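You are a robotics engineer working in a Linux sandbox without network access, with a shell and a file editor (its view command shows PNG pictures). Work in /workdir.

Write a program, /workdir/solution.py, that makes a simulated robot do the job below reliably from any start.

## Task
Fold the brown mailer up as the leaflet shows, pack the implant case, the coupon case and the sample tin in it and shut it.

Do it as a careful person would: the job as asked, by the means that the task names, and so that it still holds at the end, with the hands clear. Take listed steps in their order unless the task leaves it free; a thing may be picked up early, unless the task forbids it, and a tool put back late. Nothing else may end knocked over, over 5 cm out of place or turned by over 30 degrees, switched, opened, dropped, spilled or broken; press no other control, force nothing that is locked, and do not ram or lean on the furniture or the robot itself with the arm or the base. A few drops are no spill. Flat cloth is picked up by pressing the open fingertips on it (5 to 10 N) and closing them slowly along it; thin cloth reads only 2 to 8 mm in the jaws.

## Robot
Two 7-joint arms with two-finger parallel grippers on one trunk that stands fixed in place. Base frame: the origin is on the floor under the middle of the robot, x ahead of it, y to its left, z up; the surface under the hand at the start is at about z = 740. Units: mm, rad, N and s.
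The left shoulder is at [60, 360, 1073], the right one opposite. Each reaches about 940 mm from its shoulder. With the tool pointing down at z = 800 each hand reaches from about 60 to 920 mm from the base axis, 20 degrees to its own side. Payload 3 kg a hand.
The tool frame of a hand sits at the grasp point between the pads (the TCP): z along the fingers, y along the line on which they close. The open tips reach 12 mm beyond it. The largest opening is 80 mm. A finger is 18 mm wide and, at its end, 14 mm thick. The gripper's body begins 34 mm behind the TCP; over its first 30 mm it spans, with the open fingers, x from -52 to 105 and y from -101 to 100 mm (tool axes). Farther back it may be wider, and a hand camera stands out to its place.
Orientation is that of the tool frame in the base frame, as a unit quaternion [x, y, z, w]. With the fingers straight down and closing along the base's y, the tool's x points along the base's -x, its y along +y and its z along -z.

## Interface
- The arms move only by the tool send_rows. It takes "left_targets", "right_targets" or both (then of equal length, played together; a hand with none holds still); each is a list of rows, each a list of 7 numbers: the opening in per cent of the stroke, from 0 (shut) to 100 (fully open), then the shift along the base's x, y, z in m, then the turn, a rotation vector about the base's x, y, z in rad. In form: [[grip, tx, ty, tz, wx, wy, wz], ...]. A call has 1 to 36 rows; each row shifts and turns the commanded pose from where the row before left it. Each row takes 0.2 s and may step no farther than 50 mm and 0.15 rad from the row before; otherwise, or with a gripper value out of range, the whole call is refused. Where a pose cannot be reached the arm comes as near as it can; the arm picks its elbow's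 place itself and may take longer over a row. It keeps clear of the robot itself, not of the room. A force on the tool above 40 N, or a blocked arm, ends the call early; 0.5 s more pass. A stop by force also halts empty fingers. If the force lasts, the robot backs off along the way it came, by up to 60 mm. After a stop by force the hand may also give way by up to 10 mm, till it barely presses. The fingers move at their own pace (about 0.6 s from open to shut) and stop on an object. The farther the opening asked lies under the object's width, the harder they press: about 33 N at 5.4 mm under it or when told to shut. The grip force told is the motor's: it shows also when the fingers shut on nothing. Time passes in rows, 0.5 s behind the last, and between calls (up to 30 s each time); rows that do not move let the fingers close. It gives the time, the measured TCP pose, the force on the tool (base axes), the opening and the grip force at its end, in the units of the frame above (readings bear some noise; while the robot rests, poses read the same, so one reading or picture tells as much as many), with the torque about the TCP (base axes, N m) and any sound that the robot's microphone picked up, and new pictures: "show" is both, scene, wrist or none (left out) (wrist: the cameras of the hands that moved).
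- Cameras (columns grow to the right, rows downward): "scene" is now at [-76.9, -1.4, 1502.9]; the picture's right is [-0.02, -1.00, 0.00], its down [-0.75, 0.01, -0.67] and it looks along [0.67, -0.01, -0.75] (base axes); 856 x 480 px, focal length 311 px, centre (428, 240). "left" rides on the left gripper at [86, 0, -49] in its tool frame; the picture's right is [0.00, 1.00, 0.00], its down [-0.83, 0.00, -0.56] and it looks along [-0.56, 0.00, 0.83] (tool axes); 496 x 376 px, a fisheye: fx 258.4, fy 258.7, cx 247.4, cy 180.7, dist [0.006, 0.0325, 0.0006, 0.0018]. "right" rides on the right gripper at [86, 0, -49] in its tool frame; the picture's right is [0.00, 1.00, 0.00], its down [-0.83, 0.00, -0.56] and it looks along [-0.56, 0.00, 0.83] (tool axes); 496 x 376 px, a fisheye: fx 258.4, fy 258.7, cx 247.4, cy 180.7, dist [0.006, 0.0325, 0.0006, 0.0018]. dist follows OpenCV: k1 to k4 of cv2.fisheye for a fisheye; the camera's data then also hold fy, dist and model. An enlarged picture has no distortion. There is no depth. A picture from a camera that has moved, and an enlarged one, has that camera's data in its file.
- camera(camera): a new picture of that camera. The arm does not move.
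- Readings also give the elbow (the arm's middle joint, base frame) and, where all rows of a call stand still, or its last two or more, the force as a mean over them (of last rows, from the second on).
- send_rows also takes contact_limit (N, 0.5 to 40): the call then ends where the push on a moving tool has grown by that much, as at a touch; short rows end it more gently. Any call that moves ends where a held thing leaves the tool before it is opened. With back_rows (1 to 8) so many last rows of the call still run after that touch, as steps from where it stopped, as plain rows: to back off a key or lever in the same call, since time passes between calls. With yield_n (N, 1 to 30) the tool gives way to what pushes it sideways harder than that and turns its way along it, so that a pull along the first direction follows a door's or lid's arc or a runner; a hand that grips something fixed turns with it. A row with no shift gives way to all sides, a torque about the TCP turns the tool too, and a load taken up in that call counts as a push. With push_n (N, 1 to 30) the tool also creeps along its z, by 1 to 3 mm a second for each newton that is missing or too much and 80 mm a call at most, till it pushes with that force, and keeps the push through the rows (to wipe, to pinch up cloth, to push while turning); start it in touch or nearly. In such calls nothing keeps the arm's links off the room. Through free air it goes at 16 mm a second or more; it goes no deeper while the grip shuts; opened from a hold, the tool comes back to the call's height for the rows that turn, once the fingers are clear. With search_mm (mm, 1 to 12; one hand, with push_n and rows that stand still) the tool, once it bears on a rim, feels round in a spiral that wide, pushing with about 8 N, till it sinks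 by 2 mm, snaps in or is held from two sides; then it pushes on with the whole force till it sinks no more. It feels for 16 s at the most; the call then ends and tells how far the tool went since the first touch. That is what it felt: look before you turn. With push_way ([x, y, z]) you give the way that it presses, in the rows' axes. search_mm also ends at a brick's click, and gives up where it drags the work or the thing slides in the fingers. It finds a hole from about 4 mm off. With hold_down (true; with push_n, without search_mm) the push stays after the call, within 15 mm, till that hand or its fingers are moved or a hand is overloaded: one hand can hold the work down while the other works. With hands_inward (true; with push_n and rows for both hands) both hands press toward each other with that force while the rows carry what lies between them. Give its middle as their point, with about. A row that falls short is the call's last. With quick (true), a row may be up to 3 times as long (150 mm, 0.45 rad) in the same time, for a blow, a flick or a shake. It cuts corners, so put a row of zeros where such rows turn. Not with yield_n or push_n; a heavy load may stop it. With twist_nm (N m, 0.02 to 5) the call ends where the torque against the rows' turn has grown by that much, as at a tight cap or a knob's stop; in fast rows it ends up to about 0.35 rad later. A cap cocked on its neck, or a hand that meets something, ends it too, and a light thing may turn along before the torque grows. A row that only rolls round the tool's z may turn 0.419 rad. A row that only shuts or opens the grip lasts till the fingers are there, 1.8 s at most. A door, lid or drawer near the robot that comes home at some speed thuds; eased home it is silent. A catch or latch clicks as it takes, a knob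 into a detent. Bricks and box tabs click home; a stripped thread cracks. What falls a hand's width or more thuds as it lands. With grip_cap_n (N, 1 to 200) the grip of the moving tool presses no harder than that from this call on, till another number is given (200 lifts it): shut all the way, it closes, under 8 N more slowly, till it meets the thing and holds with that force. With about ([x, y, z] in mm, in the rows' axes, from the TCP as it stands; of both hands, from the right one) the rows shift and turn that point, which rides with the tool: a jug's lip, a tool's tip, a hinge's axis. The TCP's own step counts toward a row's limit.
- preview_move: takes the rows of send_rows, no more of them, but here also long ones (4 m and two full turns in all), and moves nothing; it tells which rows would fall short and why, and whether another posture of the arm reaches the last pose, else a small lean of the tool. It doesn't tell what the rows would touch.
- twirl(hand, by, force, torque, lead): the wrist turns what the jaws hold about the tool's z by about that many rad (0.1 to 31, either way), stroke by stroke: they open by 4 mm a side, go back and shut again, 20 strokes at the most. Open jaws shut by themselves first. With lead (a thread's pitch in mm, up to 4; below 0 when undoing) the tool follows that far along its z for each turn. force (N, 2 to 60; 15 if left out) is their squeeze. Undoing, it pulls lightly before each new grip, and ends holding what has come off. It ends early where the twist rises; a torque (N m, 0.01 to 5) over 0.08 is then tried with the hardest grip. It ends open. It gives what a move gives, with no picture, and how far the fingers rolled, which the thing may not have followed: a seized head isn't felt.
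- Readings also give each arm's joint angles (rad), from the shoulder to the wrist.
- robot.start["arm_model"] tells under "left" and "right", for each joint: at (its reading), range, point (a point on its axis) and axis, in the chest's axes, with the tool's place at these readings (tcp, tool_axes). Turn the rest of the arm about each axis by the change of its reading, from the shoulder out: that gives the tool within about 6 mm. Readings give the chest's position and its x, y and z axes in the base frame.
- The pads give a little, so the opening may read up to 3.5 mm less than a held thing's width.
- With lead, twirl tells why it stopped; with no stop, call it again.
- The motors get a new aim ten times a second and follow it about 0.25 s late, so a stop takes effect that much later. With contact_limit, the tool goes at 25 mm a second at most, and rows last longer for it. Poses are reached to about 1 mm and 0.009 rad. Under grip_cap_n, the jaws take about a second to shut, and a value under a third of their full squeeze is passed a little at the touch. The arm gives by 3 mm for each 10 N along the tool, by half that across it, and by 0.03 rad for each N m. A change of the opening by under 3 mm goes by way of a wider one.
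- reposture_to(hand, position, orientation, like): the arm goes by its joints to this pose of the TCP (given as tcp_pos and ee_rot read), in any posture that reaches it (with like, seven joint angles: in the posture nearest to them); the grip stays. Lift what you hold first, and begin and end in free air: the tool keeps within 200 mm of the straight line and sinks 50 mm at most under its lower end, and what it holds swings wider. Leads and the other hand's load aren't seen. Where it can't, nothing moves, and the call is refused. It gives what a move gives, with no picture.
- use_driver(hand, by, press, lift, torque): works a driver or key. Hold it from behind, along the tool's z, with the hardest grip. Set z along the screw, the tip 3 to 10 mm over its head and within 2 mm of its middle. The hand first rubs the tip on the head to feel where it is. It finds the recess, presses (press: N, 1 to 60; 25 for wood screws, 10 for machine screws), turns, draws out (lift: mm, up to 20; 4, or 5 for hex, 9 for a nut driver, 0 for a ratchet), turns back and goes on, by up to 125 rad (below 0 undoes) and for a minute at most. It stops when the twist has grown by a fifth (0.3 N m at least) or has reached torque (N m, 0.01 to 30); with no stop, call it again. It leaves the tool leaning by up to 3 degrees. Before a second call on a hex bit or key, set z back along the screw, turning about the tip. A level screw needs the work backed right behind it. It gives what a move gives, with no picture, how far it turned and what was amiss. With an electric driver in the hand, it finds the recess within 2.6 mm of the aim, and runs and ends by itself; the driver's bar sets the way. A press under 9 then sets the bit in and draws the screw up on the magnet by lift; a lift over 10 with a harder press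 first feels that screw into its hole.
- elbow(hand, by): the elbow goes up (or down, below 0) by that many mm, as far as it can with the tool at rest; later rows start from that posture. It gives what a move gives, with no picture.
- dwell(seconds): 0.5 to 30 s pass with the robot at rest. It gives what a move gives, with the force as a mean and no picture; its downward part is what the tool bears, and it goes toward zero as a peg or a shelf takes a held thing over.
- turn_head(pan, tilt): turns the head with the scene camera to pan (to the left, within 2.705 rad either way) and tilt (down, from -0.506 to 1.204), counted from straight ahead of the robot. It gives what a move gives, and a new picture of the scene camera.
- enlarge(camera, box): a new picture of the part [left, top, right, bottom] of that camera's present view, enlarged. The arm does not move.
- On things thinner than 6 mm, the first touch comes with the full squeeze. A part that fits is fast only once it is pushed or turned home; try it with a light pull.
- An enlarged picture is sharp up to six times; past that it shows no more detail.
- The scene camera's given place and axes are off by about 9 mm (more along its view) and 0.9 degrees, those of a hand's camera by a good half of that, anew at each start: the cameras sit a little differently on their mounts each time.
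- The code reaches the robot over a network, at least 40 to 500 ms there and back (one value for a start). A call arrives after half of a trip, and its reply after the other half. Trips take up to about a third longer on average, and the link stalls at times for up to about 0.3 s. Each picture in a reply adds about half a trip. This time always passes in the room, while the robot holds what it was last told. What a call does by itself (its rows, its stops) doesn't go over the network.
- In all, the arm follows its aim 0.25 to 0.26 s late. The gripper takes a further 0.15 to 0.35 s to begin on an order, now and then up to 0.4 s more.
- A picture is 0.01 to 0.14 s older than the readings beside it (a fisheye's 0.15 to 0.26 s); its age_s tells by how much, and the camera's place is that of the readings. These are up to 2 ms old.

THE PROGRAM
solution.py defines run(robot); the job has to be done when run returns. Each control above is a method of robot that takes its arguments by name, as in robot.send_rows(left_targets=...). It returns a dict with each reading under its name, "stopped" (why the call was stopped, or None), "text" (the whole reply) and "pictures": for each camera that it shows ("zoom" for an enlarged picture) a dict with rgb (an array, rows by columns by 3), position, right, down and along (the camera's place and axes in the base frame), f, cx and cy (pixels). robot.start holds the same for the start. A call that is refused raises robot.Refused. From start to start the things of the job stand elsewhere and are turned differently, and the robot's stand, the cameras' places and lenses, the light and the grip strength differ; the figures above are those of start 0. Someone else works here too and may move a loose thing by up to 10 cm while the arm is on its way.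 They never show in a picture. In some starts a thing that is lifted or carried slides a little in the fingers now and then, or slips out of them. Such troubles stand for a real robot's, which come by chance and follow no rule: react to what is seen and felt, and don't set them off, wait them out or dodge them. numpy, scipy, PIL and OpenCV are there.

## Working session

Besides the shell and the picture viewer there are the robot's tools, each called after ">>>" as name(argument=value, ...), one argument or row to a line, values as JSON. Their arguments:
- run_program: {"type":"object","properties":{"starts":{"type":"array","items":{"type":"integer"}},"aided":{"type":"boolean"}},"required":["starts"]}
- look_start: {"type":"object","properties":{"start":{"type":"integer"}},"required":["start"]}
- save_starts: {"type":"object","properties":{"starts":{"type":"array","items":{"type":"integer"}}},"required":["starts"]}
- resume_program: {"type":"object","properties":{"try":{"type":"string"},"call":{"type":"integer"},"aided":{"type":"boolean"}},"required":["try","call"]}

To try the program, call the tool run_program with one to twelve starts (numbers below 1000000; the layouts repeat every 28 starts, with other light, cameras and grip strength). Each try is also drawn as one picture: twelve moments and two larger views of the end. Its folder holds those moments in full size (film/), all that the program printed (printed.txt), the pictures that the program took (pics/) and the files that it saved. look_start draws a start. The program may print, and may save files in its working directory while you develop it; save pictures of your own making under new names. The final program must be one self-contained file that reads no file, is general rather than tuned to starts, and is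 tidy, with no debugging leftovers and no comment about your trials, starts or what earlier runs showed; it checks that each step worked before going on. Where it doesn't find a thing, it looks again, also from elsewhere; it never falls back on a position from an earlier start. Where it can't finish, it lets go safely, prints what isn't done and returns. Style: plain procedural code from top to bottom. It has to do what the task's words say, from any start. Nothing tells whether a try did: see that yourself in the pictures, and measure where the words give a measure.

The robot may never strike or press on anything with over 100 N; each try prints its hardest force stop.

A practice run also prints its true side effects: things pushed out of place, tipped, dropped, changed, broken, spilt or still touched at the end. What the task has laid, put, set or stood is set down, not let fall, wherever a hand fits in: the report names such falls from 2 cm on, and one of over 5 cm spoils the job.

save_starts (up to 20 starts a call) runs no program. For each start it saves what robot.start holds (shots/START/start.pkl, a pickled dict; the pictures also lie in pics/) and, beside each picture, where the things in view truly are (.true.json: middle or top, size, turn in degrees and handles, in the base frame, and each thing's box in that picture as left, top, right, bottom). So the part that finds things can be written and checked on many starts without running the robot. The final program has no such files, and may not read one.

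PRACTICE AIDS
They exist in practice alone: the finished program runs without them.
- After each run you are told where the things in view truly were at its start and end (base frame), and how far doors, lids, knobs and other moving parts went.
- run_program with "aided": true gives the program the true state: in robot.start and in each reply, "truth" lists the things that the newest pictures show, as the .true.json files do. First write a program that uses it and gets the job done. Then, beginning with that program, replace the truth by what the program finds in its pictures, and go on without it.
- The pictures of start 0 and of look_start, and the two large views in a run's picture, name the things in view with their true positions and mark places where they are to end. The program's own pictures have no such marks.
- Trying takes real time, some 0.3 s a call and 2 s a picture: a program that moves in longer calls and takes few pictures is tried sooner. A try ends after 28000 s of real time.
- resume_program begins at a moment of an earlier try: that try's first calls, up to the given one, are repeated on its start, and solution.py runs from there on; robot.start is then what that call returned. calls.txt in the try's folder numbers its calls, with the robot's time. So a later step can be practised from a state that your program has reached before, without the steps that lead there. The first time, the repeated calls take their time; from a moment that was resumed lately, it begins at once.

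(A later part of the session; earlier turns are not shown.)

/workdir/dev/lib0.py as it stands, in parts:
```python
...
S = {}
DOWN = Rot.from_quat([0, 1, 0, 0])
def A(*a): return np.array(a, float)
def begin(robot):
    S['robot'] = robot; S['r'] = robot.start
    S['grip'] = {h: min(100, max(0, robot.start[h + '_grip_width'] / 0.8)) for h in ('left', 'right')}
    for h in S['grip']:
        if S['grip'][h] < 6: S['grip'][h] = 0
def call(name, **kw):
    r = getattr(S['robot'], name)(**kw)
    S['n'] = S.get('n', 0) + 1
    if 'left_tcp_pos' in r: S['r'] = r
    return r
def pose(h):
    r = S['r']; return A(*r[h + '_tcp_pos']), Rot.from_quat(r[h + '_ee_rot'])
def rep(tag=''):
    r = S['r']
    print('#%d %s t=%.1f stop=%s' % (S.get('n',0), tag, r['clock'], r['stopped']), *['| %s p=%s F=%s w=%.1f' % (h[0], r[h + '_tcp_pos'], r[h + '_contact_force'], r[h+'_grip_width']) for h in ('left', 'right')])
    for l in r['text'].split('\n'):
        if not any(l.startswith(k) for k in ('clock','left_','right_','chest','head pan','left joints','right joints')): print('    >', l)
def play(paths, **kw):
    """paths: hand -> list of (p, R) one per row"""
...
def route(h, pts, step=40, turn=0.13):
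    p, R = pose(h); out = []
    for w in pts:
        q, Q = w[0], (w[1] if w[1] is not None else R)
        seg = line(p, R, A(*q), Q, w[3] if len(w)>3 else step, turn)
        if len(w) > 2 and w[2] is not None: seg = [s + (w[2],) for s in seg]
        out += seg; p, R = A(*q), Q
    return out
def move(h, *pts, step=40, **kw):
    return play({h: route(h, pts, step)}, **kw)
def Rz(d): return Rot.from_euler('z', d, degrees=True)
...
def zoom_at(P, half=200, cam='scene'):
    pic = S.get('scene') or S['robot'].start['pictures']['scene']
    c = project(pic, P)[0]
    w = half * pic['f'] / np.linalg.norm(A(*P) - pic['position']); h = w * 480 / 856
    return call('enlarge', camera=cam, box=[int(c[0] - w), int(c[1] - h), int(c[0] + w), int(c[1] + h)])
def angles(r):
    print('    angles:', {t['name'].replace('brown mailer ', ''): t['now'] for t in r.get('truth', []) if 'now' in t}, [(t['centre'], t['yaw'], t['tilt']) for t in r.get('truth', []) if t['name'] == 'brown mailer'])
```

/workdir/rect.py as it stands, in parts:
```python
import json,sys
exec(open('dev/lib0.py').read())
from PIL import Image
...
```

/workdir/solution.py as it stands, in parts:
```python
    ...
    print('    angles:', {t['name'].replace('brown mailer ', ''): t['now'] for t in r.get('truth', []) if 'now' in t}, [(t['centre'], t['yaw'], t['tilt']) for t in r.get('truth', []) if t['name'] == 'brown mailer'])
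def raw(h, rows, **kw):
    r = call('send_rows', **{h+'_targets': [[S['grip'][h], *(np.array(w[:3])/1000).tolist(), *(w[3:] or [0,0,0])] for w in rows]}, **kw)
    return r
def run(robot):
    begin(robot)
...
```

>>> run_program(
  starts=[1],
  aided=true,
)

```text
start 1: the program ran to its end; ended at 57 s after 44 calls; force stops 1, the hardest at 40 N; side effects: lab box is still touched; picture: runs/004_start1/film.png
truly, at the start (base frame, mm): brown mailer middle [415.0, 44.0, 741.0], turned -87.0 degrees; implant case middle [334.0, 316.0, 749.0], turned 72.0 degrees; brown mailer inside top [419.0, 45.0, 743.0], turned -87.0 degrees; coupon case middle [433.0, -270.0, 748.0], turned 51.0 degrees; sample tin middle [537.0, -147.0, 749.0], turned -161.0 degrees; brown mailer right inner wall middle [425.0, -158.0, 741.0], turned to -0.0 degrees (shut 90.0, open 0.0); brown mailer right wall top middle [424.0, -121.0, 741.0], turned to -0.0 degrees (shut 90.0, open 0.0); brown mailer right back ear middle [505.0, -64.0, 741.0], turned to 0.0 degrees (shut 90.0, open 0.0); brown mailer right outer wall middle [422.0, -83.0, 741.0], turned to -0.0 degrees (shut 90.0, open 0.0); brown mailer right lid wing middle [590.0, -54.0, 741.0], turned to 0.0 degrees (shut 90.0, open 0.0); brown mailer left lid wing middle [579.0, 160.0, 741.0], turned to 0.0 degrees (shut 90.0, open 0.0); brown mailer left back ear middle [494.0, 161.0, 741.0], turned to 0.0 degrees (shut 90.0, open 0.0); brown mailer right front ear middle [336.0, -72.0, 741.0], turned to -0.0 degrees (shut 90.0, open 0.0); brown mailer tuck flap middle [666.0, 57.0, 741.0], turned to -0.0 degrees (shut 90.0, open 0.0); brown mailer lid middle [585.0, 53.0, 741.0], turned to -0.0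 degrees (shut 90.0, open 0.0); brown mailer left inner wall middle [405.0, 247.0, 741.0], turned to -0.0 degrees (shut 90.0, open 0.0)
truly, at the end (base frame, mm): brown mailer middle [431.0, 46.0, 741.0], turned -86.0 degrees; implant case middle [334.0, 316.0, 749.0], turned 72.0 degrees; brown mailer inside top [435.0, 46.0, 743.0], turned -86.0 degrees; coupon case middle [433.0, -270.0, 748.0], turned 51.0 degrees; sample tin middle [537.0, -147.0, 749.0], turned -161.0 degrees; brown mailer right outer wall middle [439.0, -82.0, 742.0], turned to 0.0 degrees (shut 90.0, open 0.0); brown mailer back wall middle [517.0, 51.0, 741.0], turned to -0.0 degrees (shut 90.0, open 0.0); brown mailer front wall middle [345.0, 40.0, 742.0], turned to 0.1 degrees (shut 90.0, open 0.0); brown mailer right back ear middle [522.0, -61.0, 742.0], turned to 0.0 degrees (shut 90.0, open 0.0); brown mailer right front ear middle [354.0, -72.0, 742.0], turned to 0.0 degrees (shut 90.0, open 0.0); brown mailer right wall top middle [441.0, -120.0, 742.0], turned to -0.0 degrees (shut 90.0, open 0.0); brown mailer right inner wall middle [444.0, -157.0, 742.0], turned to -0.0 degrees (shut 90.0, open 0.0); brown mailer lid middle [601.0, 57.0, 742.0], turned to 0.0 degrees (shut 90.0, open 0.0); brown mailer left outer wall middle [422.0, 173.0, 742.0], turned to 0.0 degrees (shut 90.0, open 0.0); brown mailer right lid wing middle [607.0, -51.0, 742.0], turned to 0.0 degrees (shut 90.0, open 0.0); brown mailer left back ear middle [508.0, 163.0, 742.0], turned to 0.1 degrees (shut 90.0, open 0.0)
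truly, parts that move: brown mailer right inner wall turns from 90 (shut) to 0 (open) degrees: -0 at the start, -0 to -0 on the way, -0 at the end; brown mailer right wall top turns from 90 (shut) to 0 (open) degrees: -0 at the start, -0 to -0 on the way, -0 at the end; brown mailer right back ear turns from 90 (shut) to 0 (open) degrees: 0 at the start, 0 to 0 on the way, 0 at the end; brown mailer right outer wall turns from 90 (shut) to 0 (open) degrees: -0 at the start, -0 to -0 on the way, 0 at the end; brown mailer right lid wing turns from 90 (shut) to 0 (open) degrees: 0 at the start, 0 to 0 on the way, 0 at the end; brown mailer left lid wing turns from 90 (shut) to 0 (open) degrees: 0 at the start, 0 to 0 on the way, 0 at the end; brown mailer left back ear turns from 90 (shut) to 0 (open) degrees: 0 at the start, 0 to 0.1 on the way, 0.1 at the end; brown mailer right front ear turns from 90 (shut) to 0 (open) degrees: -0 at the start, -0 to -0 on the way, 0 at the end
 r p=[280.7, -130.1, 752.3] F=[-1.7, -0.3, 4.9] w=0.0
#33 up t=39.5 stop=None | l p=[498.8, 399.8, 999.3] F=[-0.3, 0.0, 0.1] w=79.9 | r p=[280.7, -129.1, 752.1] F=[-0.6, 0.1, 0.7] w=0.0
#34 up t=40.4 stop=None | l p=[498.8, 399.8, 999.3] F=[0.5, -1.2, 0.4] w=79.9 | r p=[280.5, -129.2, 753.2] F=[0.8, -0.2, -0.5] w=0.0
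#35 up t=41.2 stop=None | l p=[498.8, 399.8, 999.3] F=[0.1, 0.5, -0.4] w=79.9 | r p=[280.5, -129.2, 753.1] F=[0.3, 1.0, 0.0] w=0.0
#36 up t=42.1 stop=None | l p=[498.8, 399.9, 999.3] F=[0.4, 0.4, 0.6] w=79.9 | r p=[279.2, -129.0, 758.6] F=[0.5, -0.9, 0.1] w=0.0
#37  t=45.3 stop=None | l p=[498.7, 399.8, 999.3] F=[0.4, -0.8, -0.2] w=79.9 | r p=[415.9, -2.6, 777.9] F=[-0.3, -0.8, -0.9] w=0.0
#38 touch t=48.5 stop=stopped in row 13 (right hand): the force on the tool changed by as much as was asked; the commanded pose now lies on the row's line, as far along as the tool got | l p=[498.8, 399.8, 999.3] F=[-0.2, -0.7, 1.0] w=79.9 | r p=[415.5, -1.3, 755.4] F=[-0.2, 0.2, 0.2] w=0.0
    > stopped in row 13 (right hand): the force on the tool changed by as much as was asked; the commanded pose now lies on the row's line, as far along as the tool got
#39 push t=50.2 stop=None | l p=[498.6, 399.8, 999.4] F=[0.5, -0.3, 0.3] w=79.9 | r p=[415.6, -1.2, 755.2] F=[-2.8, -2.7, 10.3] w=0.0
#40 zero t=51.3 stop=None | l p=[498.6, 399.8, 999.4] F=[-0.1, -0.1, 0.0] w=79.9 | r p=[415.6, -1.2, 755.2] F=[-2.3, -3.1, 9.9] w=0.0
#41 push t=52.9 stop=None | l p=[498.6, 399.8, 999.4] F=[0.3, 0.5, -0.3] w=79.9 | r p=[415.6, -1.2, 755.2] F=[-2.0, -1.7, 11.2] w=0.0
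#42 zero t=54.0 stop=None | l p=[498.6, 399.8, 999.4] F=[0.6, -0.3, -0.7] w=79.9 | r p=[415.6, -1.2, 755.2] F=[-2.4, -3.3, 10.4] w=0.0
#43 drag t=56.4 stop=stopped in row 10 (right hand): the force on the tool passed its limit at 40 N (the readings are from after the stop); the commanded pose is now the measured one | l p=[498.7, 399.8, 999.3] F=[-0.1, 0.3, -0.3] w=79.9 | r p=[438.6, -1.7, 755.4] F=[0.5, 0.3, 0.7] w=13.9
    > stops so far: 1, the hardest at 40 N
    > stopped in row 10 (right hand): the force on the tool passed its limit at 40 N (the readings are from after the stop); the commanded pose is now the measured one
    angles: {'right outer wall': 0.0, 'back wall': -0.0, 'front wall': 0.1, 'right back ear': 0.0, 'right front ear': 0.0, 'right wall top': -0.0, 'right inner wall': -0.0, 'lid': 0.0, 'right lid wing': 0.0, 'left outer wall': 0.0, 'left back ear': 0.1} [([431.0, 46.0, 742.0], -86.0, 0)]
```

```bash
cd /workdir; cut -c1-400 runs/004_start1/printed.txt | sed -E 's/\| l p=[^|]*//' | head -42
```

```text
#1  t=1.8 stop=None | r p=[538.4, -279.3, 985.2] F=[-0.3, -0.3, 0.0] w=80.1
#2  t=3.5 stop=None | r p=[420.7, -326.5, 848.9] F=[0.3, 0.4, -0.2] w=0.0
#3 zero t=4.6 stop=None | r p=[421.1, -326.2, 849.4] F=[0.0, 0.8, 0.0] w=0.0
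#4 zero t=5.7 stop=None | r p=[421.1, -326.2, 849.4] F=[-1.1, -0.8, 0.6] w=0.0
#5 zero t=6.8 stop=None | r p=[421.1, -326.2, 849.4] F=[0.3, 0.2, -0.4] w=0.0
#6  t=10.2 stop=None | r p=[418.3, -132.9, 799.7] F=[-0.8, -0.3, 0.3] w=0.0
#7 zero t=11.3 stop=None | r p=[418.2, -133.0, 799.8] F=[0.1, -0.5, 0.2] w=0.0
#8 [1, 0, 0] t=12.2 stop=None | r p=[419.4, -132.9, 800.0] F=[0.2, -0.1, 0.3] w=0.0
#9 [1, 0, 0] t=13.1 stop=None | r p=[420.4, -132.8, 800.8] F=[-0.1, -0.3, 0.1] w=0.0
#10 [1, 0, 0] t=13.9 stop=None | r p=[421.4, -132.9, 800.8] F=[0.2, 0.3, -0.4] w=0.0
#11 [-1, 0, 0] t=14.8 stop=None | r p=[419.9, -132.8, 801.9] F=[0.8, 0.2, 0.6] w=0.0
#12 [-1, 0, 0] t=15.7 stop=None | r p=[419.3, -132.8, 802.0] F=[0.7, 0.1, 1.8] w=0.0
#13 [0, 1, 0] t=16.6 stop=None | r p=[418.1, -132.7, 802.0] F=[0.0, -0.4, 0.2] w=0.0
#14 [0, 1, 0] t=17.5 stop=None | r p=[419.2, -131.8, 802.2] F=[0.2, 0.6, 0.3] w=0.0
#15 [0, -1, 0] t=18.4 stop=None | r p=[419.2, -132.8, 800.9] F=[0.6, 0.9, -0.4] w=0.0
#16 [0, 0, 1] t=19.2 stop=None | r p=[418.9, -132.6, 802.3] F=[-0.1, 0.5, 0.8] w=0.0
#17 [0, 0, -1] t=20.1 stop=None | r p=[418.9, -132.8, 801.3] F=[0.7, 0.2, -0.8] w=0.0
#18 [0, 0, -1] t=21.0 stop=None | r p=[419.1, -132.8, 800.3] F=[0.9, 0.0, -0.5] w=0.0
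#19  t=23.7 stop=None | r p=[280.1, -130.4, 775.3] F=[0.6, 0.8, -0.3] w=0.0
#20 touch t=27.1 stop=stopped in row 14 (right hand): the force on the tool changed by as much as was asked; the commanded pose now lies on the row's line, as far along as the tool got | r p=[280.7, -130.1, 752.3] F=[0.0, -0.9, 0.0] w=0.0
    > stopped in row 14 (right hand): the force on the tool changed by as much as was asked; the commanded pose now lies on the row's line, as far along as the tool got
#21 zero t=28.2 stop=None | r p=[280.7, -130.1, 752.3] F=[0.0, -0.4, 0.6] w=0.0
#22 down t=29.1 stop=None | r p=[280.7, -130.1, 752.3] F=[-0.9, -1.0, 3.0] w=0.0
#23 zero t=30.1 stop=None | r p=[280.7, -130.1, 752.3] F=[-1.3, -1.1, 2.9] w=0.0
#24 down t=31.0 stop=None | r p=[280.7, -130.1, 752.3] F=[1.7, -3.7, 6.9] w=0.0
#25 zero t=32.1 stop=None | r p=[280.7, -130.1, 752.3] F=[2.8, -4.2, 6.8] w=0.0
#26 down t=32.9 stop=None | r p=[280.7, -130.1, 752.3] F=[-2.1, -1.8, 9.6] w=0.0
#27 zero t=34.0 stop=None | r p=[280.7, -130.1, 752.3] F=[-2.1, -1.3, 9.5] w=0.0
#28 down t=34.9 stop=None | r p=[280.7, -130.1, 752.3] F=[-2.0, -2.6, 12.4] w=0.0
#29 zero t=36.0 stop=None | r p=[280.7, -130.1, 752.3] F=[-0.6, -1.6, 12.3] w=0.0
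#30 up t=36.9 stop=None | r p=[280.7, -130.1, 752.3] F=[-1.4, -1.4, 9.0] w=0.0
#31 up t=37.8 stop=None | r p=[280.7, -130.1, 752.3] F=[-0.9, -1.4, 6.6] w=0.0
#32 up t=38.6 stop=None | r p=[280.7, -130.1, 752.3] F=[-1.7, -0.3, 4.9] w=0.0
#33 up t=39.5 stop=None | r p=[280.7, -129.1, 752.1] F=[-0.6, 0.1, 0.7] w=0.0
#34 up t=40.4 stop=None | r p=[280.5, -129.2, 753.2] F=[0.8, -0.2, -0.5] w=0.0
#35 up t=41.2 stop=None | r p=[280.5, -129.2, 753.1] F=[0.3, 1.0, 0.0] w=0.0
#36 up t=42.1 stop=None | r p=[279.2, -129.0, 758.6] F=[0.5, -0.9, 0.1] w=0.0
#37  t=45.3 stop=None | r p=[415.9, -2.6, 777.9] F=[-0.3, -0.8, -0.9] w=0.0
#38 touch t=48.5 stop=stopped in row 13 (right hand): the force on the tool changed by as much as was asked; the commanded pose now lies on the row's line, as far along as the tool got | r p=[415.5, -1.3, 755.4] F=[-0.2, 0.2, 0.2] w=0.0
    > stopped in row 13 (right hand): the force on the tool changed by as much as was asked; the commanded pose now lies on the row's line, as far along as the tool got
#39 push t=50.2 stop=None | r p=[415.6, -1.2, 755.2] F=[-2.8, -2.7, 10.3] w=0.0
#40 zero t=51.3 stop=None | r p=[415.6, -1.2, 755.2] F=[-2.3, -3.1, 9.9] w=0.0
```

```bash
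cd /workdir; python3 - <<'E'
s=open('dev/lib0.py').read()
s=s.replace('''    print('#%d %s t=%.1f stop=%s' % (S.get('n',0), tag, r['clock'], r['stopped']), *['| %s p=%s F=%s w=%.1f' % (h[0], r[h + '_tcp_pos'], r[h + '_contact_force'], r[h+'_grip_width']) for h in ('left', 'right')])
''','''    print('#%d %s t=%.1f' % (S.get('n',0), tag, r['clock']), *['| %s %s F%s w%.1f' % (h[0], A(*r[h + '_tcp_pos']), A(*r[h + '_contact_force']), r[h+'_grip_width']) for h in ('left', 'right') if h[0] in hands])
''').replace("def rep(tag=''):","def rep(tag='',hands='lr'):").replace("print('    >', l)","print('    >', l[:110])")
s+='''
def raw(h, rows, **kw):
    return call('send_rows', **{h+'_targets': [[S['grip'][h], *(np.array(w[:3])/1000).tolist(), *(list(w[3:]) or [0,0,0])] for w in rows]}, **kw)
'''
open('dev/lib0.py','w').write(s)
E
cat > dev/e3.py <<'E'
def run(robot):
    begin(robot)
    move('left',((500,400,1000),DOWN))
    move('right',((415,40,800),DOWN,0),step=25); rep('','r')
    move('right',((415,40,762),DOWN,0),step=15); rep('','r')
    raw('right',[[0,0,-2]]*20,contact_limit=3); rep('touch','r')
    raw('right',[[0,0,-2]]); rep('down','r')
    for i in range(10):
        raw('right',[[2,0,0]]); rep('x','r')
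    angles(zoom_at((470,44,740),330))
    raw('right',[[3,0,0]]*10); rep('drag','r')
    angles(zoom_at((470,44,740),330))
    raw('right',[[0,3,0]]*10); rep('drag y','r')
    angles(zoom_at((470,44,740),330))
    raw('right',[[0,0,20]]); S['grip']['right']=100; raw('right',[[0,0,0]]*4); rep('open','r')
    raw('right',[[0,0,-2]]*20,contact_limit=3); rep('touch','r')
    raw('right',[[0,0,-2]]); rep('down','r')
    raw('right',[[-3,0,0]]*10); rep('drag','r')
    angles(zoom_at((470,44,740),330))
    raw('right',[[0,-3,0]]*10); rep('drag y','r')
    angles(zoom_at((470,44,740),330))
    raw('right',[[0,0,0,0,0,-0.02]]*10); rep('turn','r')
    angles(zoom_at((470,44,740),330))
E
cat dev/lib0.py dev/e3.py > solution.py
```

```text
(no output)
```

>>> run_program(
  starts=[1],
  aided=true,
)

```text
start 1: the program ran to its end; ended at 40 s after 30 calls; force stops 0; side effects: lab box is still touched; picture: runs/005_start1/film.png
truly, at the start (base frame, mm): brown mailer middle [415.0, 44.0, 741.0], turned -87.0 degrees; implant case middle [334.0, 316.0, 749.0], turned 72.0 degrees; brown mailer inside top [419.0, 45.0, 743.0], turned -87.0 degrees; coupon case middle [433.0, -270.0, 748.0], turned 51.0 degrees; sample tin middle [537.0, -147.0, 749.0], turned -161.0 degrees; brown mailer right inner wall middle [425.0, -158.0, 741.0], turned to -0.0 degrees (shut 90.0, open 0.0); brown mailer right wall top middle [424.0, -121.0, 741.0], turned to -0.0 degrees (shut 90.0, open 0.0); brown mailer right back ear middle [505.0, -64.0, 741.0], turned to 0.0 degrees (shut 90.0, open 0.0); brown mailer right outer wall middle [422.0, -83.0, 741.0], turned to -0.0 degrees (shut 90.0, open 0.0); brown mailer right lid wing middle [590.0, -54.0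, 741.0], turned to 0.0 degrees (shut 90.0, open 0.0); brown mailer left lid wing middle [579.0, 160.0, 741.0], turned to 0.0 degrees (shut 90.0, open 0.0); brown mailer left back ear middle [494.0, 161.0, 741.0], turned to 0.0 degrees (shut 90.0, open 0.0); brown mailer right front ear middle [336.0, -72.0, 741.0], turned to -0.0 degrees (shut 90.0, open 0.0); brown mailer tuck flap middle [666.0, 57.0, 741.0], turned to -0.0 degrees (shut 90.0, open 0.0); brown mailer lid middle [585.0, 53.0, 741.0], turned to -0.0 degrees (shut 90.0, open 0.0); brown mailer left inner wall middle [405.0, 247.0, 741.0], turned to -0.0 degrees (shut 90.0, open 0.0)
truly, at the end (base frame, mm): brown mailer middle [435.0, 58.0, 741.0], turned -88.0 degrees; implant case middle [334.0, 316.0, 749.0], turned 72.0 degrees; brown mailer inside top [439.0, 58.0, 743.0], turned -88.0 degrees; coupon case middle [433.0, -270.0, 748.0], turned 51.0 degrees; sample tin middle [537.0, -147.0, 749.0], turned -161.0 degrees; brown mailer front wall middle [350.0, 55.0, 742.0], turned to 0.1 degrees (shut 90.0, open 0.0); brown mailer back wall middle [521.0, 61.0, 741.0], turned to 0.0 degrees (shut 90.0, open 0.0); brown mailer right outer wall middle [440.0, -70.0, 741.0], turned to 0.0 degrees (shut 90.0, open 0.0); brown mailer right front ear middle [355.0, -57.0, 742.0], turned to 0.0 degrees (shut 90.0, open 0.0); brown mailer right back ear middle [524.0, -52.0, 742.0], turned to 0.0 degrees (shut 90.0, open 0.0); brown mailer left outer wall middle [431.0, 186.0, 742.0], turned to 0.0 degrees (shut 90.0, open 0.0); brown mailer right wall top middle [441.0, -108.0, 742.0], turned to -0.0 degrees (shut 90.0, open 0.0); brown mailer left front ear middle [347.0, 168.0, 742.0], turned to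 0.0 degrees (shut 90.0, open 0.0); brown mailer left back ear middle [516.0, 174.0, 742.0], turned to 0.0 degrees (shut 90.0, open 0.0); brown mailer lid middle [606.0, 64.0, 742.0], turned to 0.0 degrees (shut 90.0, open 0.0); brown mailer left wall top middle [430.0, 224.0, 742.0], turned to 0.0 degrees (shut 90.0, open 0.0)
truly, parts that move: brown mailer right inner wall turns from 90 (shut) to 0 (open) degrees: -0 at the start, -0 to -0 on the way, -0 at the end; brown mailer right wall top turns from 90 (shut) to 0 (open) degrees: -0 at the start, -0 to -0 on the way, -0 at the end; brown mailer right back ear turns from 90 (shut) to 0 (open) degrees: 0 at the start, 0 to 0 on the way, 0 at the end; brown mailer right outer wall turns from 90 (shut) to 0 (open) degrees: -0 at the start, -0 to -0 on the way, 0 at the end; brown mailer right lid wing turns from 90 (shut) to 0 (open) degrees: 0 at the start, 0 to 0 on the way, 0 at the end; brown mailer left lid wing turns from 90 (shut) to 0 (open) degrees: 0 at the start, 0 to 0 on the way, 0 at the end; brown mailer left back ear turns from 90 (shut) to 0 (open) degrees: 0 at the start, 0 to 0 on the way, 0 at the end; brown mailer right front ear turns from 90 (shut) to 0 (open) degrees: -0 at the start, -0 to -0 on the way, 0 at the end
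r [429.3  39.5 755.3] F[-1.1 -1.   3.4] w0.0
#14 x t=17.5 | r [431.8  39.9 755.1] F[-2.7 -0.3  6.8] w0.0
#15 x t=18.4 | r [433.6  40.1 755.2] F[-3.6 -0.9  8.6] w0.0
    angles: {'back wall': 0.0, 'front wall': 0.0, 'right outer wall': 0.0, 'right back ear': 0.0, 'left outer wall': 0.0, 'right front ear': 0.0, 'left back ear': 0.0, 'left front ear': 0.0, 'right wall top': -0.0, 'lid': -0.0, 'left wall top': -0.0} [([428.0, 46.0, 741.0], -87.0, 0)]
#17 drag t=21.3 | r [463.8  39.5 755.5] F[-4.7 -2.2 12.3] w0.0
    angles: {'back wall': 0.0, 'front wall': 0.0, 'right outer wall': 0.0, 'right back ear': 0.0, 'left outer wall': 0.0, 'left back ear': 0.0, 'right front ear': 0.0, 'left front ear': 0.0, 'lid': -0.0, 'right wall top': -0.0, 'left wall top': 0.0} [([451.0, 46.0, 741.0], -87.0, 0)]
#19 drag y t=24.2 | r [464.3  68.8 755.2] F[ 0.4 -1.4  7.9] w0.0
    angles: {'back wall': 0.0, 'front wall': 0.1, 'left outer wall': 0.0, 'right outer wall': 0.0, 'left back ear': 0.0, 'right back ear': 0.0, 'left front ear': 0.0, 'right front ear': 0.0, 'lid': -0.0, 'left wall top': 0.0, 'right wall top': 0.0} [([452.0, 68.0, 741.0], -88.0, 0)]
#22 open t=27.5 | r [464.8  68.3 772.7] F[-1.1 -0.5 -0.6] w80.1
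#23 touch t=30.3 | r [464.9  70.1 755.5] F[ 0.9 -0.3  0.8] w80.1
    > stopped in row 11 (right hand): the force on the tool changed by as much as was asked; the commanded pose now 
#24 down t=31.2 | r [465.9  69.2 755.3] F[-0.8 -0.7  4. ] w80.1
#25 drag t=33.8 | r [435.   69.  755.2] F[3.1 0.5 7.9] w80.1
    angles: {'front wall': 0.1, 'back wall': -0.0, 'left outer wall': 0.0, 'right outer wall': 0.0, 'left front ear': 0.0, 'right front ear': 0.0, 'left back ear': 0.0, 'right back ear': 0.0, 'left wall top': 0.0, 'right wall top': 0.0, 'lid': 0.0} [([437.0, 69.0, 741.0], -88.0, 0)]
#27 drag y t=36.8 | r [434.2  40.2 755.3] F[-1.9  3.4  8.2] w79.9
    angles: {'front wall': 0.1, 'back wall': 0.0, 'right outer wall': 0.0, 'right front ear': 0.0, 'right back ear': 0.0, 'left outer wall': 0.0, 'right wall top': 0.0, 'left front ear': 0.0, 'left back ear': 0.0, 'lid': 0.0, 'left wall top': 0.0} [([437.0, 58.0, 741.0], -87.0, 0)]
#29 turn t=39.7 | r [435.3  39.7 755.1] F[ 0.6 -0.7  5.9] w79.7
    angles: {'front wall': 0.1, 'back wall': 0.0, 'right outer wall': 0.0, 'right front ear': 0.0, 'right back ear': 0.0, 'left outer wall': 0.0, 'right wall top': -0.0, 'left front ear': 0.0, 'left back ear': 0.0, 'lid': 0.0, 'left wall top': 0.0} [([435.0, 58.0, 741.0], -88.0, 0)]
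```

```bash
cd /workdir; cat >> dev/lib0.py <<'E'
ZT = 740.0
def set_box(r):
    t = [t for t in r['truth'] if t['name'] == 'brown mailer'][0]
    S['c'] = A(t['centre'][0], t['centre'][1], ZT); S['Rb'] = Rz(t['yaw'])
def B(u, v, z): return S['c'] + S['Rb'].apply([u, v, z])
def Bv(u, v, z): return S['Rb'].apply([u, v, z])
def inB(p): return S['Rb'].inv().apply(A(*p) - S['c'])
def tool(cam, lean=0, toward=0):
    """camera side at azimuth cam (box frame), body leaning toward azimuth toward"""
    t = np.radians(toward)
    return S['Rb'] * Rot.from_rotvec(np.radians(lean) * A(-np.sin(t), np.cos(t), 0)) * Rz(cam - 180) * DOWN
def at(P, R, local): return A(*P) - R.apply(local)
def repb(tag='', hands='lr'):
    r = S['r']
    print('#%d %s t=%.1f' % (S.get('n',0), tag, r['clock']), *['| %s %s F%s w%.1f' % (h[0], inB(A(*r[h + '_tcp_pos'])+pose(h)[1].apply([0,0,12])), S['Rb'].inv().apply(r[h + '_contact_force']), r[h+'_grip_width']) for h in ('left', 'right') if h[0] in hands])
    for l in r['text'].split('\n'):
        if not any(l.startswith(k) for k in ('clock','left_','right_','chest','head pan','left joints','right joints')): print('    >', l[:130])
def look(half=200, P=(0,0,30)):
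    r = zoom_at(B(*P), half)
    print('    ang:', {t['name'].replace('brown mailer ', ''): t['now'] for t in r.get('truth', []) if abs(t.get('now',0))>0.4}, [(t['centre'], t['yaw'], t['tilt']) for t in r.get('truth', []) if t['name'] == 'brown mailer'])
    return r
E
cat > dev/e4.py <<'E'
def run(robot):
    begin(robot); set_box(robot.start)
    RH=tool(90,20,90); RW=tool(-90)
    move('right',(B(200,-130,200),RW,0))
    move('left',(B(-150,30,200),tool(180),0),(B(0,30,60),RH),step=25)
    move('left',(B(0,25,25),RH),step=10); repb()
    raw('left',[[0,0,-2]]*20,contact_limit=3); repb('touch')
    raw('left',[[0,0,-2]]*3); repb('press')
    move('right',(B(35,-138,60),RW),(B(35,-138,20),RW,0,10),step=25); repb()
    raw('right',[[0,0,-2]]*20,contact_limit=2); repb('touch')
    raw('right',[Bv(0,1,0)]*20,contact_limit=3); repb('edge')
    look()
    for i in range(4):
        raw('right',[[0,0,1]]*6,push_n=4,push_way=Bv(0,1,0).tolist()); repb('lift')
        look()
E
cat dev/lib0.py dev/e4.py > solution.py
```

```text
(no output)
```

>>> run_program(
  starts=[1],
  aided=true,
)

```text
start 1: the program ran to its end; ended at 29 s after 17 calls; force stops 1, the hardest at 40 N; side effects: lab box is still touched; picture: runs/006_start1/film.png
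truly, at the start (base frame, mm): brown mailer middle [415.0, 44.0, 741.0], turned -87.0 degrees; implant case middle [334.0, 316.0, 749.0], turned 72.0 degrees; brown mailer inside top [419.0, 45.0, 743.0], turned -87.0 degrees; coupon case middle [433.0, -270.0, 748.0], turned 51.0 degrees; sample tin middle [537.0, -147.0, 749.0], turned -161.0 degrees; brown mailer right inner wall middle [425.0, -158.0, 741.0], turned to -0.0 degrees (shut 90.0, open 0.0); brown mailer right wall top middle [424.0, -121.0, 741.0], turned to -0.0 degrees (shut 90.0, open 0.0); brown mailer right back ear middle [505.0, -64.0, 741.0], turned to 0.0 degrees (shut 90.0, open 0.0); brown mailer right outer wall middle [422.0, -83.0, 741.0], turned to -0.0 degrees (shut 90.0, open 0.0); brown mailer right lid wing middle [590.0, -54.0, 741.0], turned to 0.0 degrees (shut 90.0, open 0.0); brown mailer left lid wing middle [579.0, 160.0, 741.0], turned to 0.0 degrees (shut 90.0, open 0.0); brown mailer left back ear middle [494.0, 161.0, 741.0], turned to 0.0 degrees (shut 90.0, open 0.0); brown mailer right front ear middle [336.0, -72.0, 741.0], turned to -0.0 degrees (shut 90.0, open 0.0); brown mailer tuck flap middle [666.0, 57.0, 741.0], turned to -0.0 degrees (shut 90.0, open 0.0); brown mailer lid middle [585.0, 53.0, 741.0], turned to -0.0 degrees (shut 90.0, open 0.0); brown mailer left inner wall middle [405.0, 247.0, 741.0], turned to -0.0 degrees (shut 90.0, open 0.0)
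truly, at the end (base frame, mm): brown mailer middle [424.0, 45.0, 741.0], turned -86.0 degrees; implant case middle [334.0, 316.0, 749.0], turned 72.0 degrees; brown mailer inside top [428.0, 45.0, 743.0], turned -86.0 degrees; coupon case middle [433.0, -270.0, 748.0], turned 51.0 degrees; sample tin middle [537.0, -147.0, 749.0], turned -161.0 degrees; brown mailer front wall middle [338.0, 39.0, 742.0], turned to 0.2 degrees (shut 90.0, open 0.0); brown mailer back wall middle [510.0, 50.0, 741.0], turned to -0.0 degrees (shut 90.0, open 0.0); brown mailer right front ear middle [347.0, -73.0, 742.0], turned to 0.0 degrees (shut 90.0, open 0.0); brown mailer right outer wall middle [432.0, -83.0, 742.0], turned to 0.0 degrees (shut 90.0, open 0.0); brown mailer left outer wall middle [416.0, 172.0, 742.0], turned to 0.0 degrees (shut 90.0, open 0.0); brown mailer right back ear middle [516.0, -62.0, 742.0], turned to 0.0 degrees (shut 90.0, open 0.0); brown mailer left back ear middle [501.0, 162.0, 742.0], turned to 0.0 degrees (shut 90.0, open 0.0); brown mailer left front ear middle [332.0, 152.0, 742.0], turned to 0.0 degrees (shut 90.0, open 0.0); brown mailer lid middle [594.0, 56.0, 741.0], turned to 0.0 degrees (shut 90.0, open 0.0); brown mailer right wall top middle [435.0, -121.0, 742.0], turned to -0.0 degrees (shut 90.0, open 0.0); brown mailer left wall top middle [413.0, 210.0, 742.0], turned to -0.0 degrees (shut 90.0, open 0.0)
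truly, parts that move: brown mailer right inner wall turns from 90 (shut) to 0 (open) degrees: -0 at the start, -0 to -0 on the way, -0 at the end; brown mailer right wall top turns from 90 (shut) to 0 (open) degrees: -0 at the start, -0 to -0 on the way, -0 at the end; brown mailer right back ear turns from 90 (shut) to 0 (open) degrees: 0 at the start, 0 to 0 on the way, 0 at the end; brown mailer right outer wall turns from 90 (shut) to 0 (open) degrees: -0 at the start, -0 to -0 on the way, 0 at the end; brown mailer right lid wing turns from 90 (shut) to 0 (open) degrees: 0 at the start, 0 to 0 on the way, 0 at the end; brown mailer left lid wing turns from 90 (shut) to 0 (open) degrees: 0 at the start, 0 to 0 on the way, 0 at the end; brown mailer left back ear turns from 90 (shut) to 0 (open) degrees: 0 at the start, 0 to 0 on the way, 0 at the end; brown mailer right front ear turns from 90 (shut) to 0 (open) degrees: -0 at the start, -0 to -0 on the way, 0 at the end
#3  t=9.3 | l [ 1.  20.4 13.5] F[ 1.5  0.5 -0.1] w0.1 | r [ 199.7 -130.9  189.6] F[-0.4 -0.2 -0.4] w0.0
#4 touch t=11.0 | l [ 0.3 22.   6.4] F[-1.9 -0.6  1.3] w0.1 | r [ 199.7 -130.9  189.6] F[ 1.1  0.2 -0.3] w0.0
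    > stopped in row 5 (left hand): the force on the tool changed by as much as was asked; the commanded pose now lies on the row's line
#5 press t=12.2 | l [ 0.3 21.9  6.1] F[-1.1 -3.3 14.7] w0.1 | r [ 199.8 -131.1  189.6] F[-1.3  0.4  0.1] w0.0
#6  t=15.5 | l [ 0.3 22.   6.1] F[-0.6 -1.5 15. ] w0.1 | r [  34.4 -138.9    7.1] F[-0.2 -0.3 -0.1] w0.0
#7 touch t=17.3 | l [ 0.1 21.9  6.3] F[-0.9  0.   1.4] w0.1 | r [  35.8 -138.2    0.3] F[-0.5 -0.4 -0.4] w0.0
    > stops so far: 1, the hardest at 40 N
    > stopped in row 6 (right hand): the force on the tool passed its limit at 40 N (the readings are from after the stop); the commande
#8 edge t=21.1 | l [ 0.2 22.   6.4] F[ 0.3  0.1 -0.9] w0.1 | r [  34.8 -124.3    0.8] F[-0.  -0.3  0.4] w0.0
    > stops so far: 1, the hardest at 40 N
    > stopped in row 16 (right hand): the force on the tool changed by as much as was asked; the commanded pose now lies on the row's li
    ang: {} [([420.0, 45.0, 741.0], -87.0, 0)]
#10 lift t=23.2 | l [ 0.2 22.1  6.4] F[-0.5  0.6 -0.4] w0.1 | r [  35.  -116.7    6.9] F[-0.7  0.5  0. ] w0.0
    > stops so far: 1, the hardest at 40 N
    ang: {} [([424.0, 45.0, 741.0], -86.0, 0)]
#12 lift t=26.3 | l [ 0.2 22.2  6.4] F[-0.2 -0.2 -0.6] w0.1 | r [  34.7 -110.7   10.9] F[ 0.4 -0.5  0.8] w0.0
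    > right hand out of reach, approached as far as the arm can: row 5 (row 5: the arm would meet the robot's body; short by 0.0 mm and 
    > stops so far: 1, the hardest at 40 N
    ang: {} [([424.0, 45.0, 741.0], -86.0, 0)]
#14 lift t=27.4 | l [ 0.2 22.1  6.4] F[-0.8 -1.2  0.2] w0.1 | r [  34.8 -110.6   10.9] F[ 1.  -0.4  0.2] w0.0
    > right hand out of reach, approached as far as the arm can: row 1 (row 1: the arm would meet the robot's body; short by 1.0 mm and 
    > stops so far: 1, the hardest at 40 N
    ang: {} [([424.0, 45.0, 741.0], -86.0, 0)]
#16 lift t=28.6 | l [ 0.2 22.1  6.4] F[ 0.2 -0.2  0.8] w0.1 | r [  34.8 -110.6   10.9] F[-0.7  0.   0.7] w0.0
    > right hand out of reach, approached as far as the arm can: row 1 (row 1: the arm would meet the robot's body; short by 1.0 mm and 
    > stops so far: 1, the hardest at 40 N
    ang: {} [([424.0, 45.0, 741.0], -86.0, 0)]
```

```bash
cd /workdir; cat > last.sh <<'E'
d=$(ls -d runs/* | sort -t/ -k2 -n | tail -1); echo $d; cut -c1-${1:-260} $d/printed.txt
E
chmod +x last.sh; ./last.sh
```

```text
runs/006_start1
#3  t=9.3 | l [ 1.  20.4 13.5] F[ 1.5  0.5 -0.1] w0.1 | r [ 199.7 -130.9  189.6] F[-0.4 -0.2 -0.4] w0.0
#4 touch t=11.0 | l [ 0.3 22.   6.4] F[-1.9 -0.6  1.3] w0.1 | r [ 199.7 -130.9  189.6] F[ 1.1  0.2 -0.3] w0.0
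    > stopped in row 5 (left hand): the force on the tool changed by as much as was asked; the commanded pose now lies on the row's line
#5 press t=12.2 | l [ 0.3 21.9  6.1] F[-1.1 -3.3 14.7] w0.1 | r [ 199.8 -131.1  189.6] F[-1.3  0.4  0.1] w0.0
#6  t=15.5 | l [ 0.3 22.   6.1] F[-0.6 -1.5 15. ] w0.1 | r [  34.4 -138.9    7.1] F[-0.2 -0.3 -0.1] w0.0
#7 touch t=17.3 | l [ 0.1 21.9  6.3] F[-0.9  0.   1.4] w0.1 | r [  35.8 -138.2    0.3] F[-0.5 -0.4 -0.4] w0.0
    > stops so far: 1, the hardest at 40 N
    > stopped in row 6 (right hand): the force on the tool passed its limit at 40 N (the readings are from after the stop); the commande
#8 edge t=21.1 | l [ 0.2 22.   6.4] F[ 0.3  0.1 -0.9] w0.1 | r [  34.8 -124.3    0.8] F[-0.  -0.3  0.4] w0.0
    > stops so far: 1, the hardest at 40 N
    > stopped in row 16 (right hand): the force on the tool changed by as much as was asked; the commanded pose now lies on the row's li
    ang: {} [([420.0, 45.0, 741.0], -87.0, 0)]
#10 lift t=23.2 | l [ 0.2 22.1  6.4] F[-0.5  0.6 -0.4] w0.1 | r [  35.  -116.7    6.9] F[-0.7  0.5  0. ] w0.0
    > stops so far: 1, the hardest at 40 N
    ang: {} [([424.0, 45.0, 741.0], -86.0, 0)]
#12 lift t=26.3 | l [ 0.2 22.2  6.4] F[-0.2 -0.2 -0.6] w0.1 | r [  34.7 -110.7   10.9] F[ 0.4 -0.5  0.8] w0.0
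    > right hand out of reach, approached as far as the arm can: row 5 (row 5: the arm would meet the robot's body; short by 0.0 mm and 
    > stops so far: 1, the hardest at 40 N
    ang: {} [([424.0, 45.0, 741.0], -86.0, 0)]
#14 lift t=27.4 | l [ 0.2 22.1  6.4] F[-0.8 -1.2  0.2] w0.1 | r [  34.8 -110.6   10.9] F[ 1.  -0.4  0.2] w0.0
    > right hand out of reach, approached as far as the arm can: row 1 (row 1: the arm would meet the robot's body; short by 1.0 mm and 
    > stops so far: 1, the hardest at 40 N
    ang: {} [([424.0, 45.0, 741.0], -86.0, 0)]
#16 lift t=28.6 | l [ 0.2 22.1  6.4] F[ 0.2 -0.2  0.8] w0.1 | r [  34.8 -110.6   10.9] F[-0.7  0.   0.7] w0.0
    > right hand out of reach, approached as far as the arm can: row 1 (row 1: the arm would meet the robot's body; short by 1.0 mm and 
    > stops so far: 1, the hardest at 40 N
    ang: {} [([424.0, 45.0, 741.0], -86.0, 0)]
```

```bash
cd /workdir; python3 mont.py 6 2 0.9 film/05* film/07* film/11* 9-11; cat runs/006*/calls.txt
```

```text
(1152, 720) 3
1 2.2 s send_rows
2 7.8 s send_rows
3 9.3 s send_rows
4 11.0 s send_rows
5 12.2 s send_rows
6 15.5 s send_rows
7 17.3 s send_rows
8 21.1 s send_rows
9 21.3 s enlarge
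10 23.2 s send_rows
11 23.4 s enlarge
12 26.3 s send_rows
13 26.5 s enlarge
14 27.4 s send_rows
15 27.6 s enlarge
16 28.6 s send_rows
17 28.7 s enlarge
```

View /workdir/pics/m.png

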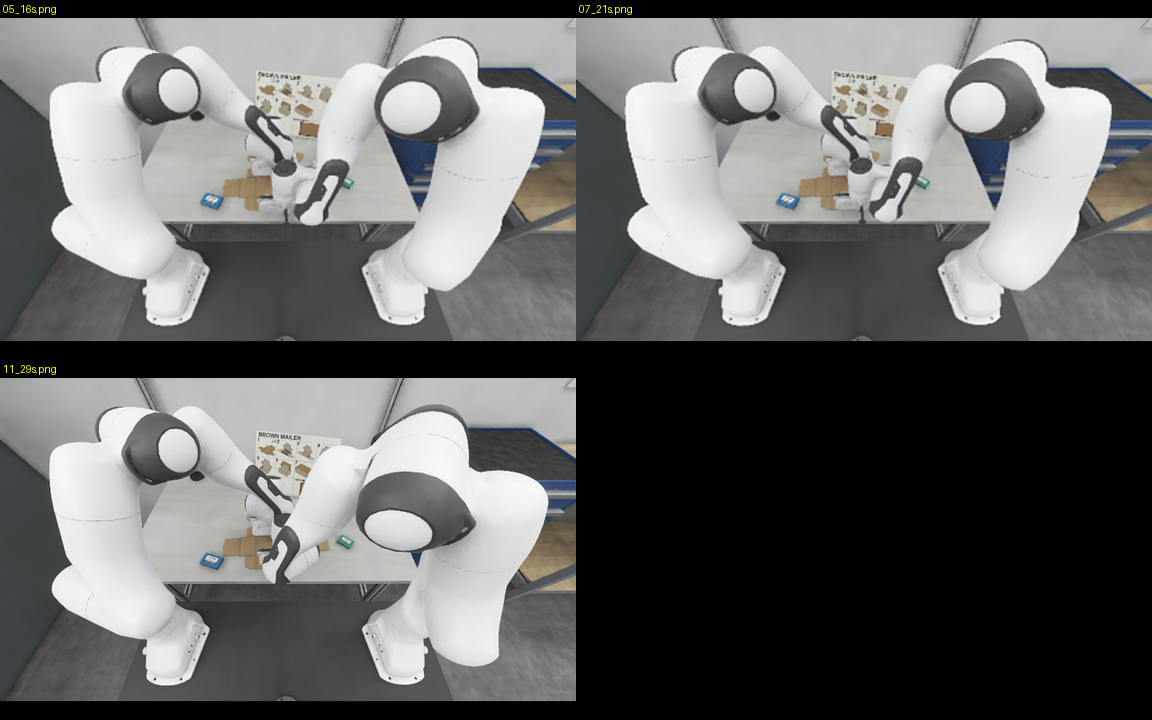

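```bash
cd /workdir; cat > dev/e5.py <<'E'
def prev(h,p,R):
    p0,R0=pose(h)
    n=30
    rows=[[S['grip'][h],*((A(*p)-p0)/n/1000).tolist(),*((R*R0.inv()).as_rotvec()/n).tolist()]]*n
    return call('preview_move',**{h+'_targets':rows})
def run(robot):
    begin(robot); set_box(robot.start)
    play({'left':route('left',[(B(-200,0,150),tool(180),0)]),'right':route('right',[(B(200,0,150),tool(0),0)])})
    for lh,lr,camL,camR in ((0,0,180,0),(20,0,180,0),(20,20,180,0),(40,0,0,0),(40,40,0,180),(25,0,-90,0),(25,25,-90,-90)):
        move('right',(B(300,0,150),tool(camR,lr,0)))
        move('left',(B(0,0,150),tool(camL,lh,180)))
        r=prev('right',B(0,0,150),tool(camR,lr,0))
        print(lh,lr,camL,camR,inB(pose('left')[0]),inB(pose('right')[0]),r['text'][:400])
E
cat dev/lib0.py dev/e5.py > solution.py
```

```text
(no output)
```

>>> run_program(
  starts=[1],
  aided=true,
)

```text
start 1: the program ran to its end; ended at 39 s after 22 calls; force stops 0; side effects: none; picture: runs/007_start1/film.png
truly, at the start (base frame, mm): brown mailer middle [415.0, 44.0, 741.0], turned -87.0 degrees; implant case middle [334.0, 316.0, 749.0], turned 72.0 degrees; brown mailer inside top [419.0, 45.0, 743.0], turned -87.0 degrees; coupon case middle [433.0, -270.0, 748.0], turned 51.0 degrees; sample tin middle [537.0, -147.0, 749.0], turned -161.0 degrees; brown mailer right inner wall middle [425.0, -158.0, 741.0], turned to -0.0 degrees (shut 90.0, open 0.0); brown mailer right wall top middle [424.0, -121.0, 741.0], turned to -0.0 degrees (shut 90.0, open 0.0); brown mailer right back ear middle [505.0, -64.0, 741.0], turned to 0.0 degrees (shut 90.0, open 0.0); brown mailer right outer wall middle [422.0, -83.0, 741.0], turned to -0.0 degrees (shut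 90.0, open 0.0); brown mailer right lid wing middle [590.0, -54.0, 741.0], turned to 0.0 degrees (shut 90.0, open 0.0); brown mailer left lid wing middle [579.0, 160.0, 741.0], turned to 0.0 degrees (shut 90.0, open 0.0); brown mailer left back ear middle [494.0, 161.0, 741.0], turned to 0.0 degrees (shut 90.0, open 0.0); brown mailer right front ear middle [336.0, -72.0, 741.0], turned to -0.0 degrees (shut 90.0, open 0.0); brown mailer tuck flap middle [666.0, 57.0, 741.0], turned to -0.0 degrees (shut 90.0, open 0.0); brown mailer lid middle [585.0, 53.0, 741.0], turned to -0.0 degrees (shut 90.0, open 0.0); brown mailer left inner wall middle [405.0, 247.0, 741.0], turned to -0.0 degrees (shut 90.0, open 0.0)
truly, at the end (base frame, mm): brown mailer middle [415.0, 44.0, 741.0], turned -87.0 degrees; implant case middle [334.0, 316.0, 749.0], turned 72.0 degrees; brown mailer inside top [419.0, 45.0, 743.0], turned -87.0 degrees; coupon case middle [433.0, -270.0, 748.0], turned 51.0 degrees; sample tin middle [537.0, -147.0, 749.0], turned -161.0 degrees; brown mailer front wall middle [330.0, 40.0, 741.0], turned to 0.0 degrees (shut 90.0, open 0.0); brown mailer back wall middle [501.0, 49.0, 741.0], turned to -0.0 degrees (shut 90.0, open 0.0); brown mailer right inner wall middle [425.0, -158.0, 741.0], turned to -0.0 degrees (shut 90.0, open 0.0); brown mailer right outer wall middle [422.0, -83.0, 741.0], turned to -0.0 degrees (shut 90.0, open 0.0); brown mailer left outer wall middle [409.0, 172.0, 741.0], turned to -0.0 degrees (shut 90.0, open 0.0); brown mailer right wall top middle [424.0, -121.0, 741.0], turned to -0.0 degrees (shut 90.0, open 0.0); brown mailer right front ear middle [336.0, -72.0, 741.0], turned to -0.0 degrees (shut 90.0, open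 0.0); brown mailer left front ear middle [325.0, 153.0, 741.0], turned to -0.0 degrees (shut 90.0, open 0.0); brown mailer right back ear middle [505.0, -64.0, 741.0], turned to 0.0 degrees (shut 90.0, open 0.0); brown mailer left back ear middle [494.0, 161.0, 741.0], turned to 0.0 degrees (shut 90.0, open 0.0); brown mailer left wall top middle [407.0, 210.0, 741.0], turned to -0.0 degrees (shut 90.0, open 0.0)
truly, parts that move: brown mailer right inner wall turns from 90 (shut) to 0 (open) degrees: -0 at the start, -0 to -0 on the way, -0 at the end; brown mailer right wall top turns from 90 (shut) to 0 (open) degrees: -0 at the start, -0 to -0 on the way, -0 at the end; brown mailer right back ear turns from 90 (shut) to 0 (open) degrees: 0 at the start, 0 to 0 on the way, 0 at the end; brown mailer right outer wall turns from 90 (shut) to 0 (open) degrees: -0 at the start, -0 to -0 on the way, -0 at the end; brown mailer right lid wing turns from 90 (shut) to 0 (open) degrees: 0 at the start, 0 to 0 on the way, 0 at the end; brown mailer left lid wing turns from 90 (shut) to 0 (open) degrees: 0 at the start, 0 to 0 on the way, 0 at the end; brown mailer left back ear turns from 90 (shut) to 0 (open) degrees: 0 at the start, 0 to 0 on the way, 0 at the end; brown mailer right front ear turns from 90 (shut) to 0 (open) degrees: -0 at the start, -0 to -0 on the way, -0 at the end
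0 0 180 0 [  1.8   0.6 149.5] [300.5  -2.2 150. ] right hand would fall short: row 20, 21, 22, 23, 24, 25, 26, 27, 28, 29, 30 (row 20: the arm would meet the other arm; short by 11.0 mm and 0.0 rad; no clear posture reaches the last pose from here)
20 0 180 0 [ -1.6   0.3 150.2] [300.4   0.4 150.4] right hand would fall short: row 27, 28, 29, 30 (row 27: the arm would meet the other arm; short by 5.0 mm and 0.0 rad; no clear posture reaches the last pose from here; it does with the tool turned by [0.524, 0.035, 0.0] rad about the base axes)
20 20 180 0 [ -0.1  -0.8 149.5] [300.5   1.5 150.8] every row is in reach
40 0 0 0 [ -0.5   0.  149.3] [299.4  -0.2 149.1] right hand would fall short: row 25, 26, 27, 28, 29, 30 (row 25: the arm would meet the other arm; short by 5.0 mm and 0.0 rad; no clear posture reaches the last pose from here; it does with the tool turned by [0.175, 0.192, 0.0] rad about the base axes)
40 40 0 180 [  0.5  -0.5 150.1] [300.  -0. 148.] every row is in reach
25 0 -90 0 [ -1.6  -0.8 150. ] [300.6   0.4 150.3] right hand would fall short: row 25, 26, 27, 28, 29, 30 (row 25: the arm would meet the other arm; short by 11.0 mm and 0.0 rad; no clear posture reaches the last pose from here; it does with the tool turned by [0.524, 0.017, 0.0] rad about the base axes)
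25 25 -90 -90 [ -0.   -0.5 150.4] [300.   -0.3 151.6] right hand would fall short: row 30 (row 30: the arm would meet the other arm; short by 10.0 mm and 0.0 rad; no clear posture reaches the last pose from here; it does with the tool turned by [0.192, -0.157, -0.07] rad about the base axes)
```

```bash
cd /workdir; cat > dev/e6.py <<'E'
def run(robot):
    begin(robot); set_box(robot.start)
    RH=tool(180,15,180); RW=tool(0)
    play({'left':route('left',[(B(0,0,150),RH,0),(B(0,0,20),RH,0,20)]),'right':route('right',[(B(255,25,150),RW,0),(B(255,25,22),RW,0,20)])}); repb()
    raw('right',[[0,0,-1]]*20,contact_limit=2); repb('touch')
    raw('left',[[0,0,-1]]*20,contact_limit=2); repb('touch')
    raw('left',[[0,0,-2]]*3); repb('press')
    raw('right',[Bv(-1,0,0)]*20,contact_limit=3); repb('edge')
    look(150,(170,0,20))
    for i in range(4):
        raw('right',[[0,0,1]]*6,push_n=4,push_way=Bv(-1,0,0).tolist()); repb('lift')
        look(150,(170,0,20))
E
cat dev/lib0.py dev/e6.py > solution.py
```

```text
(no output)
```

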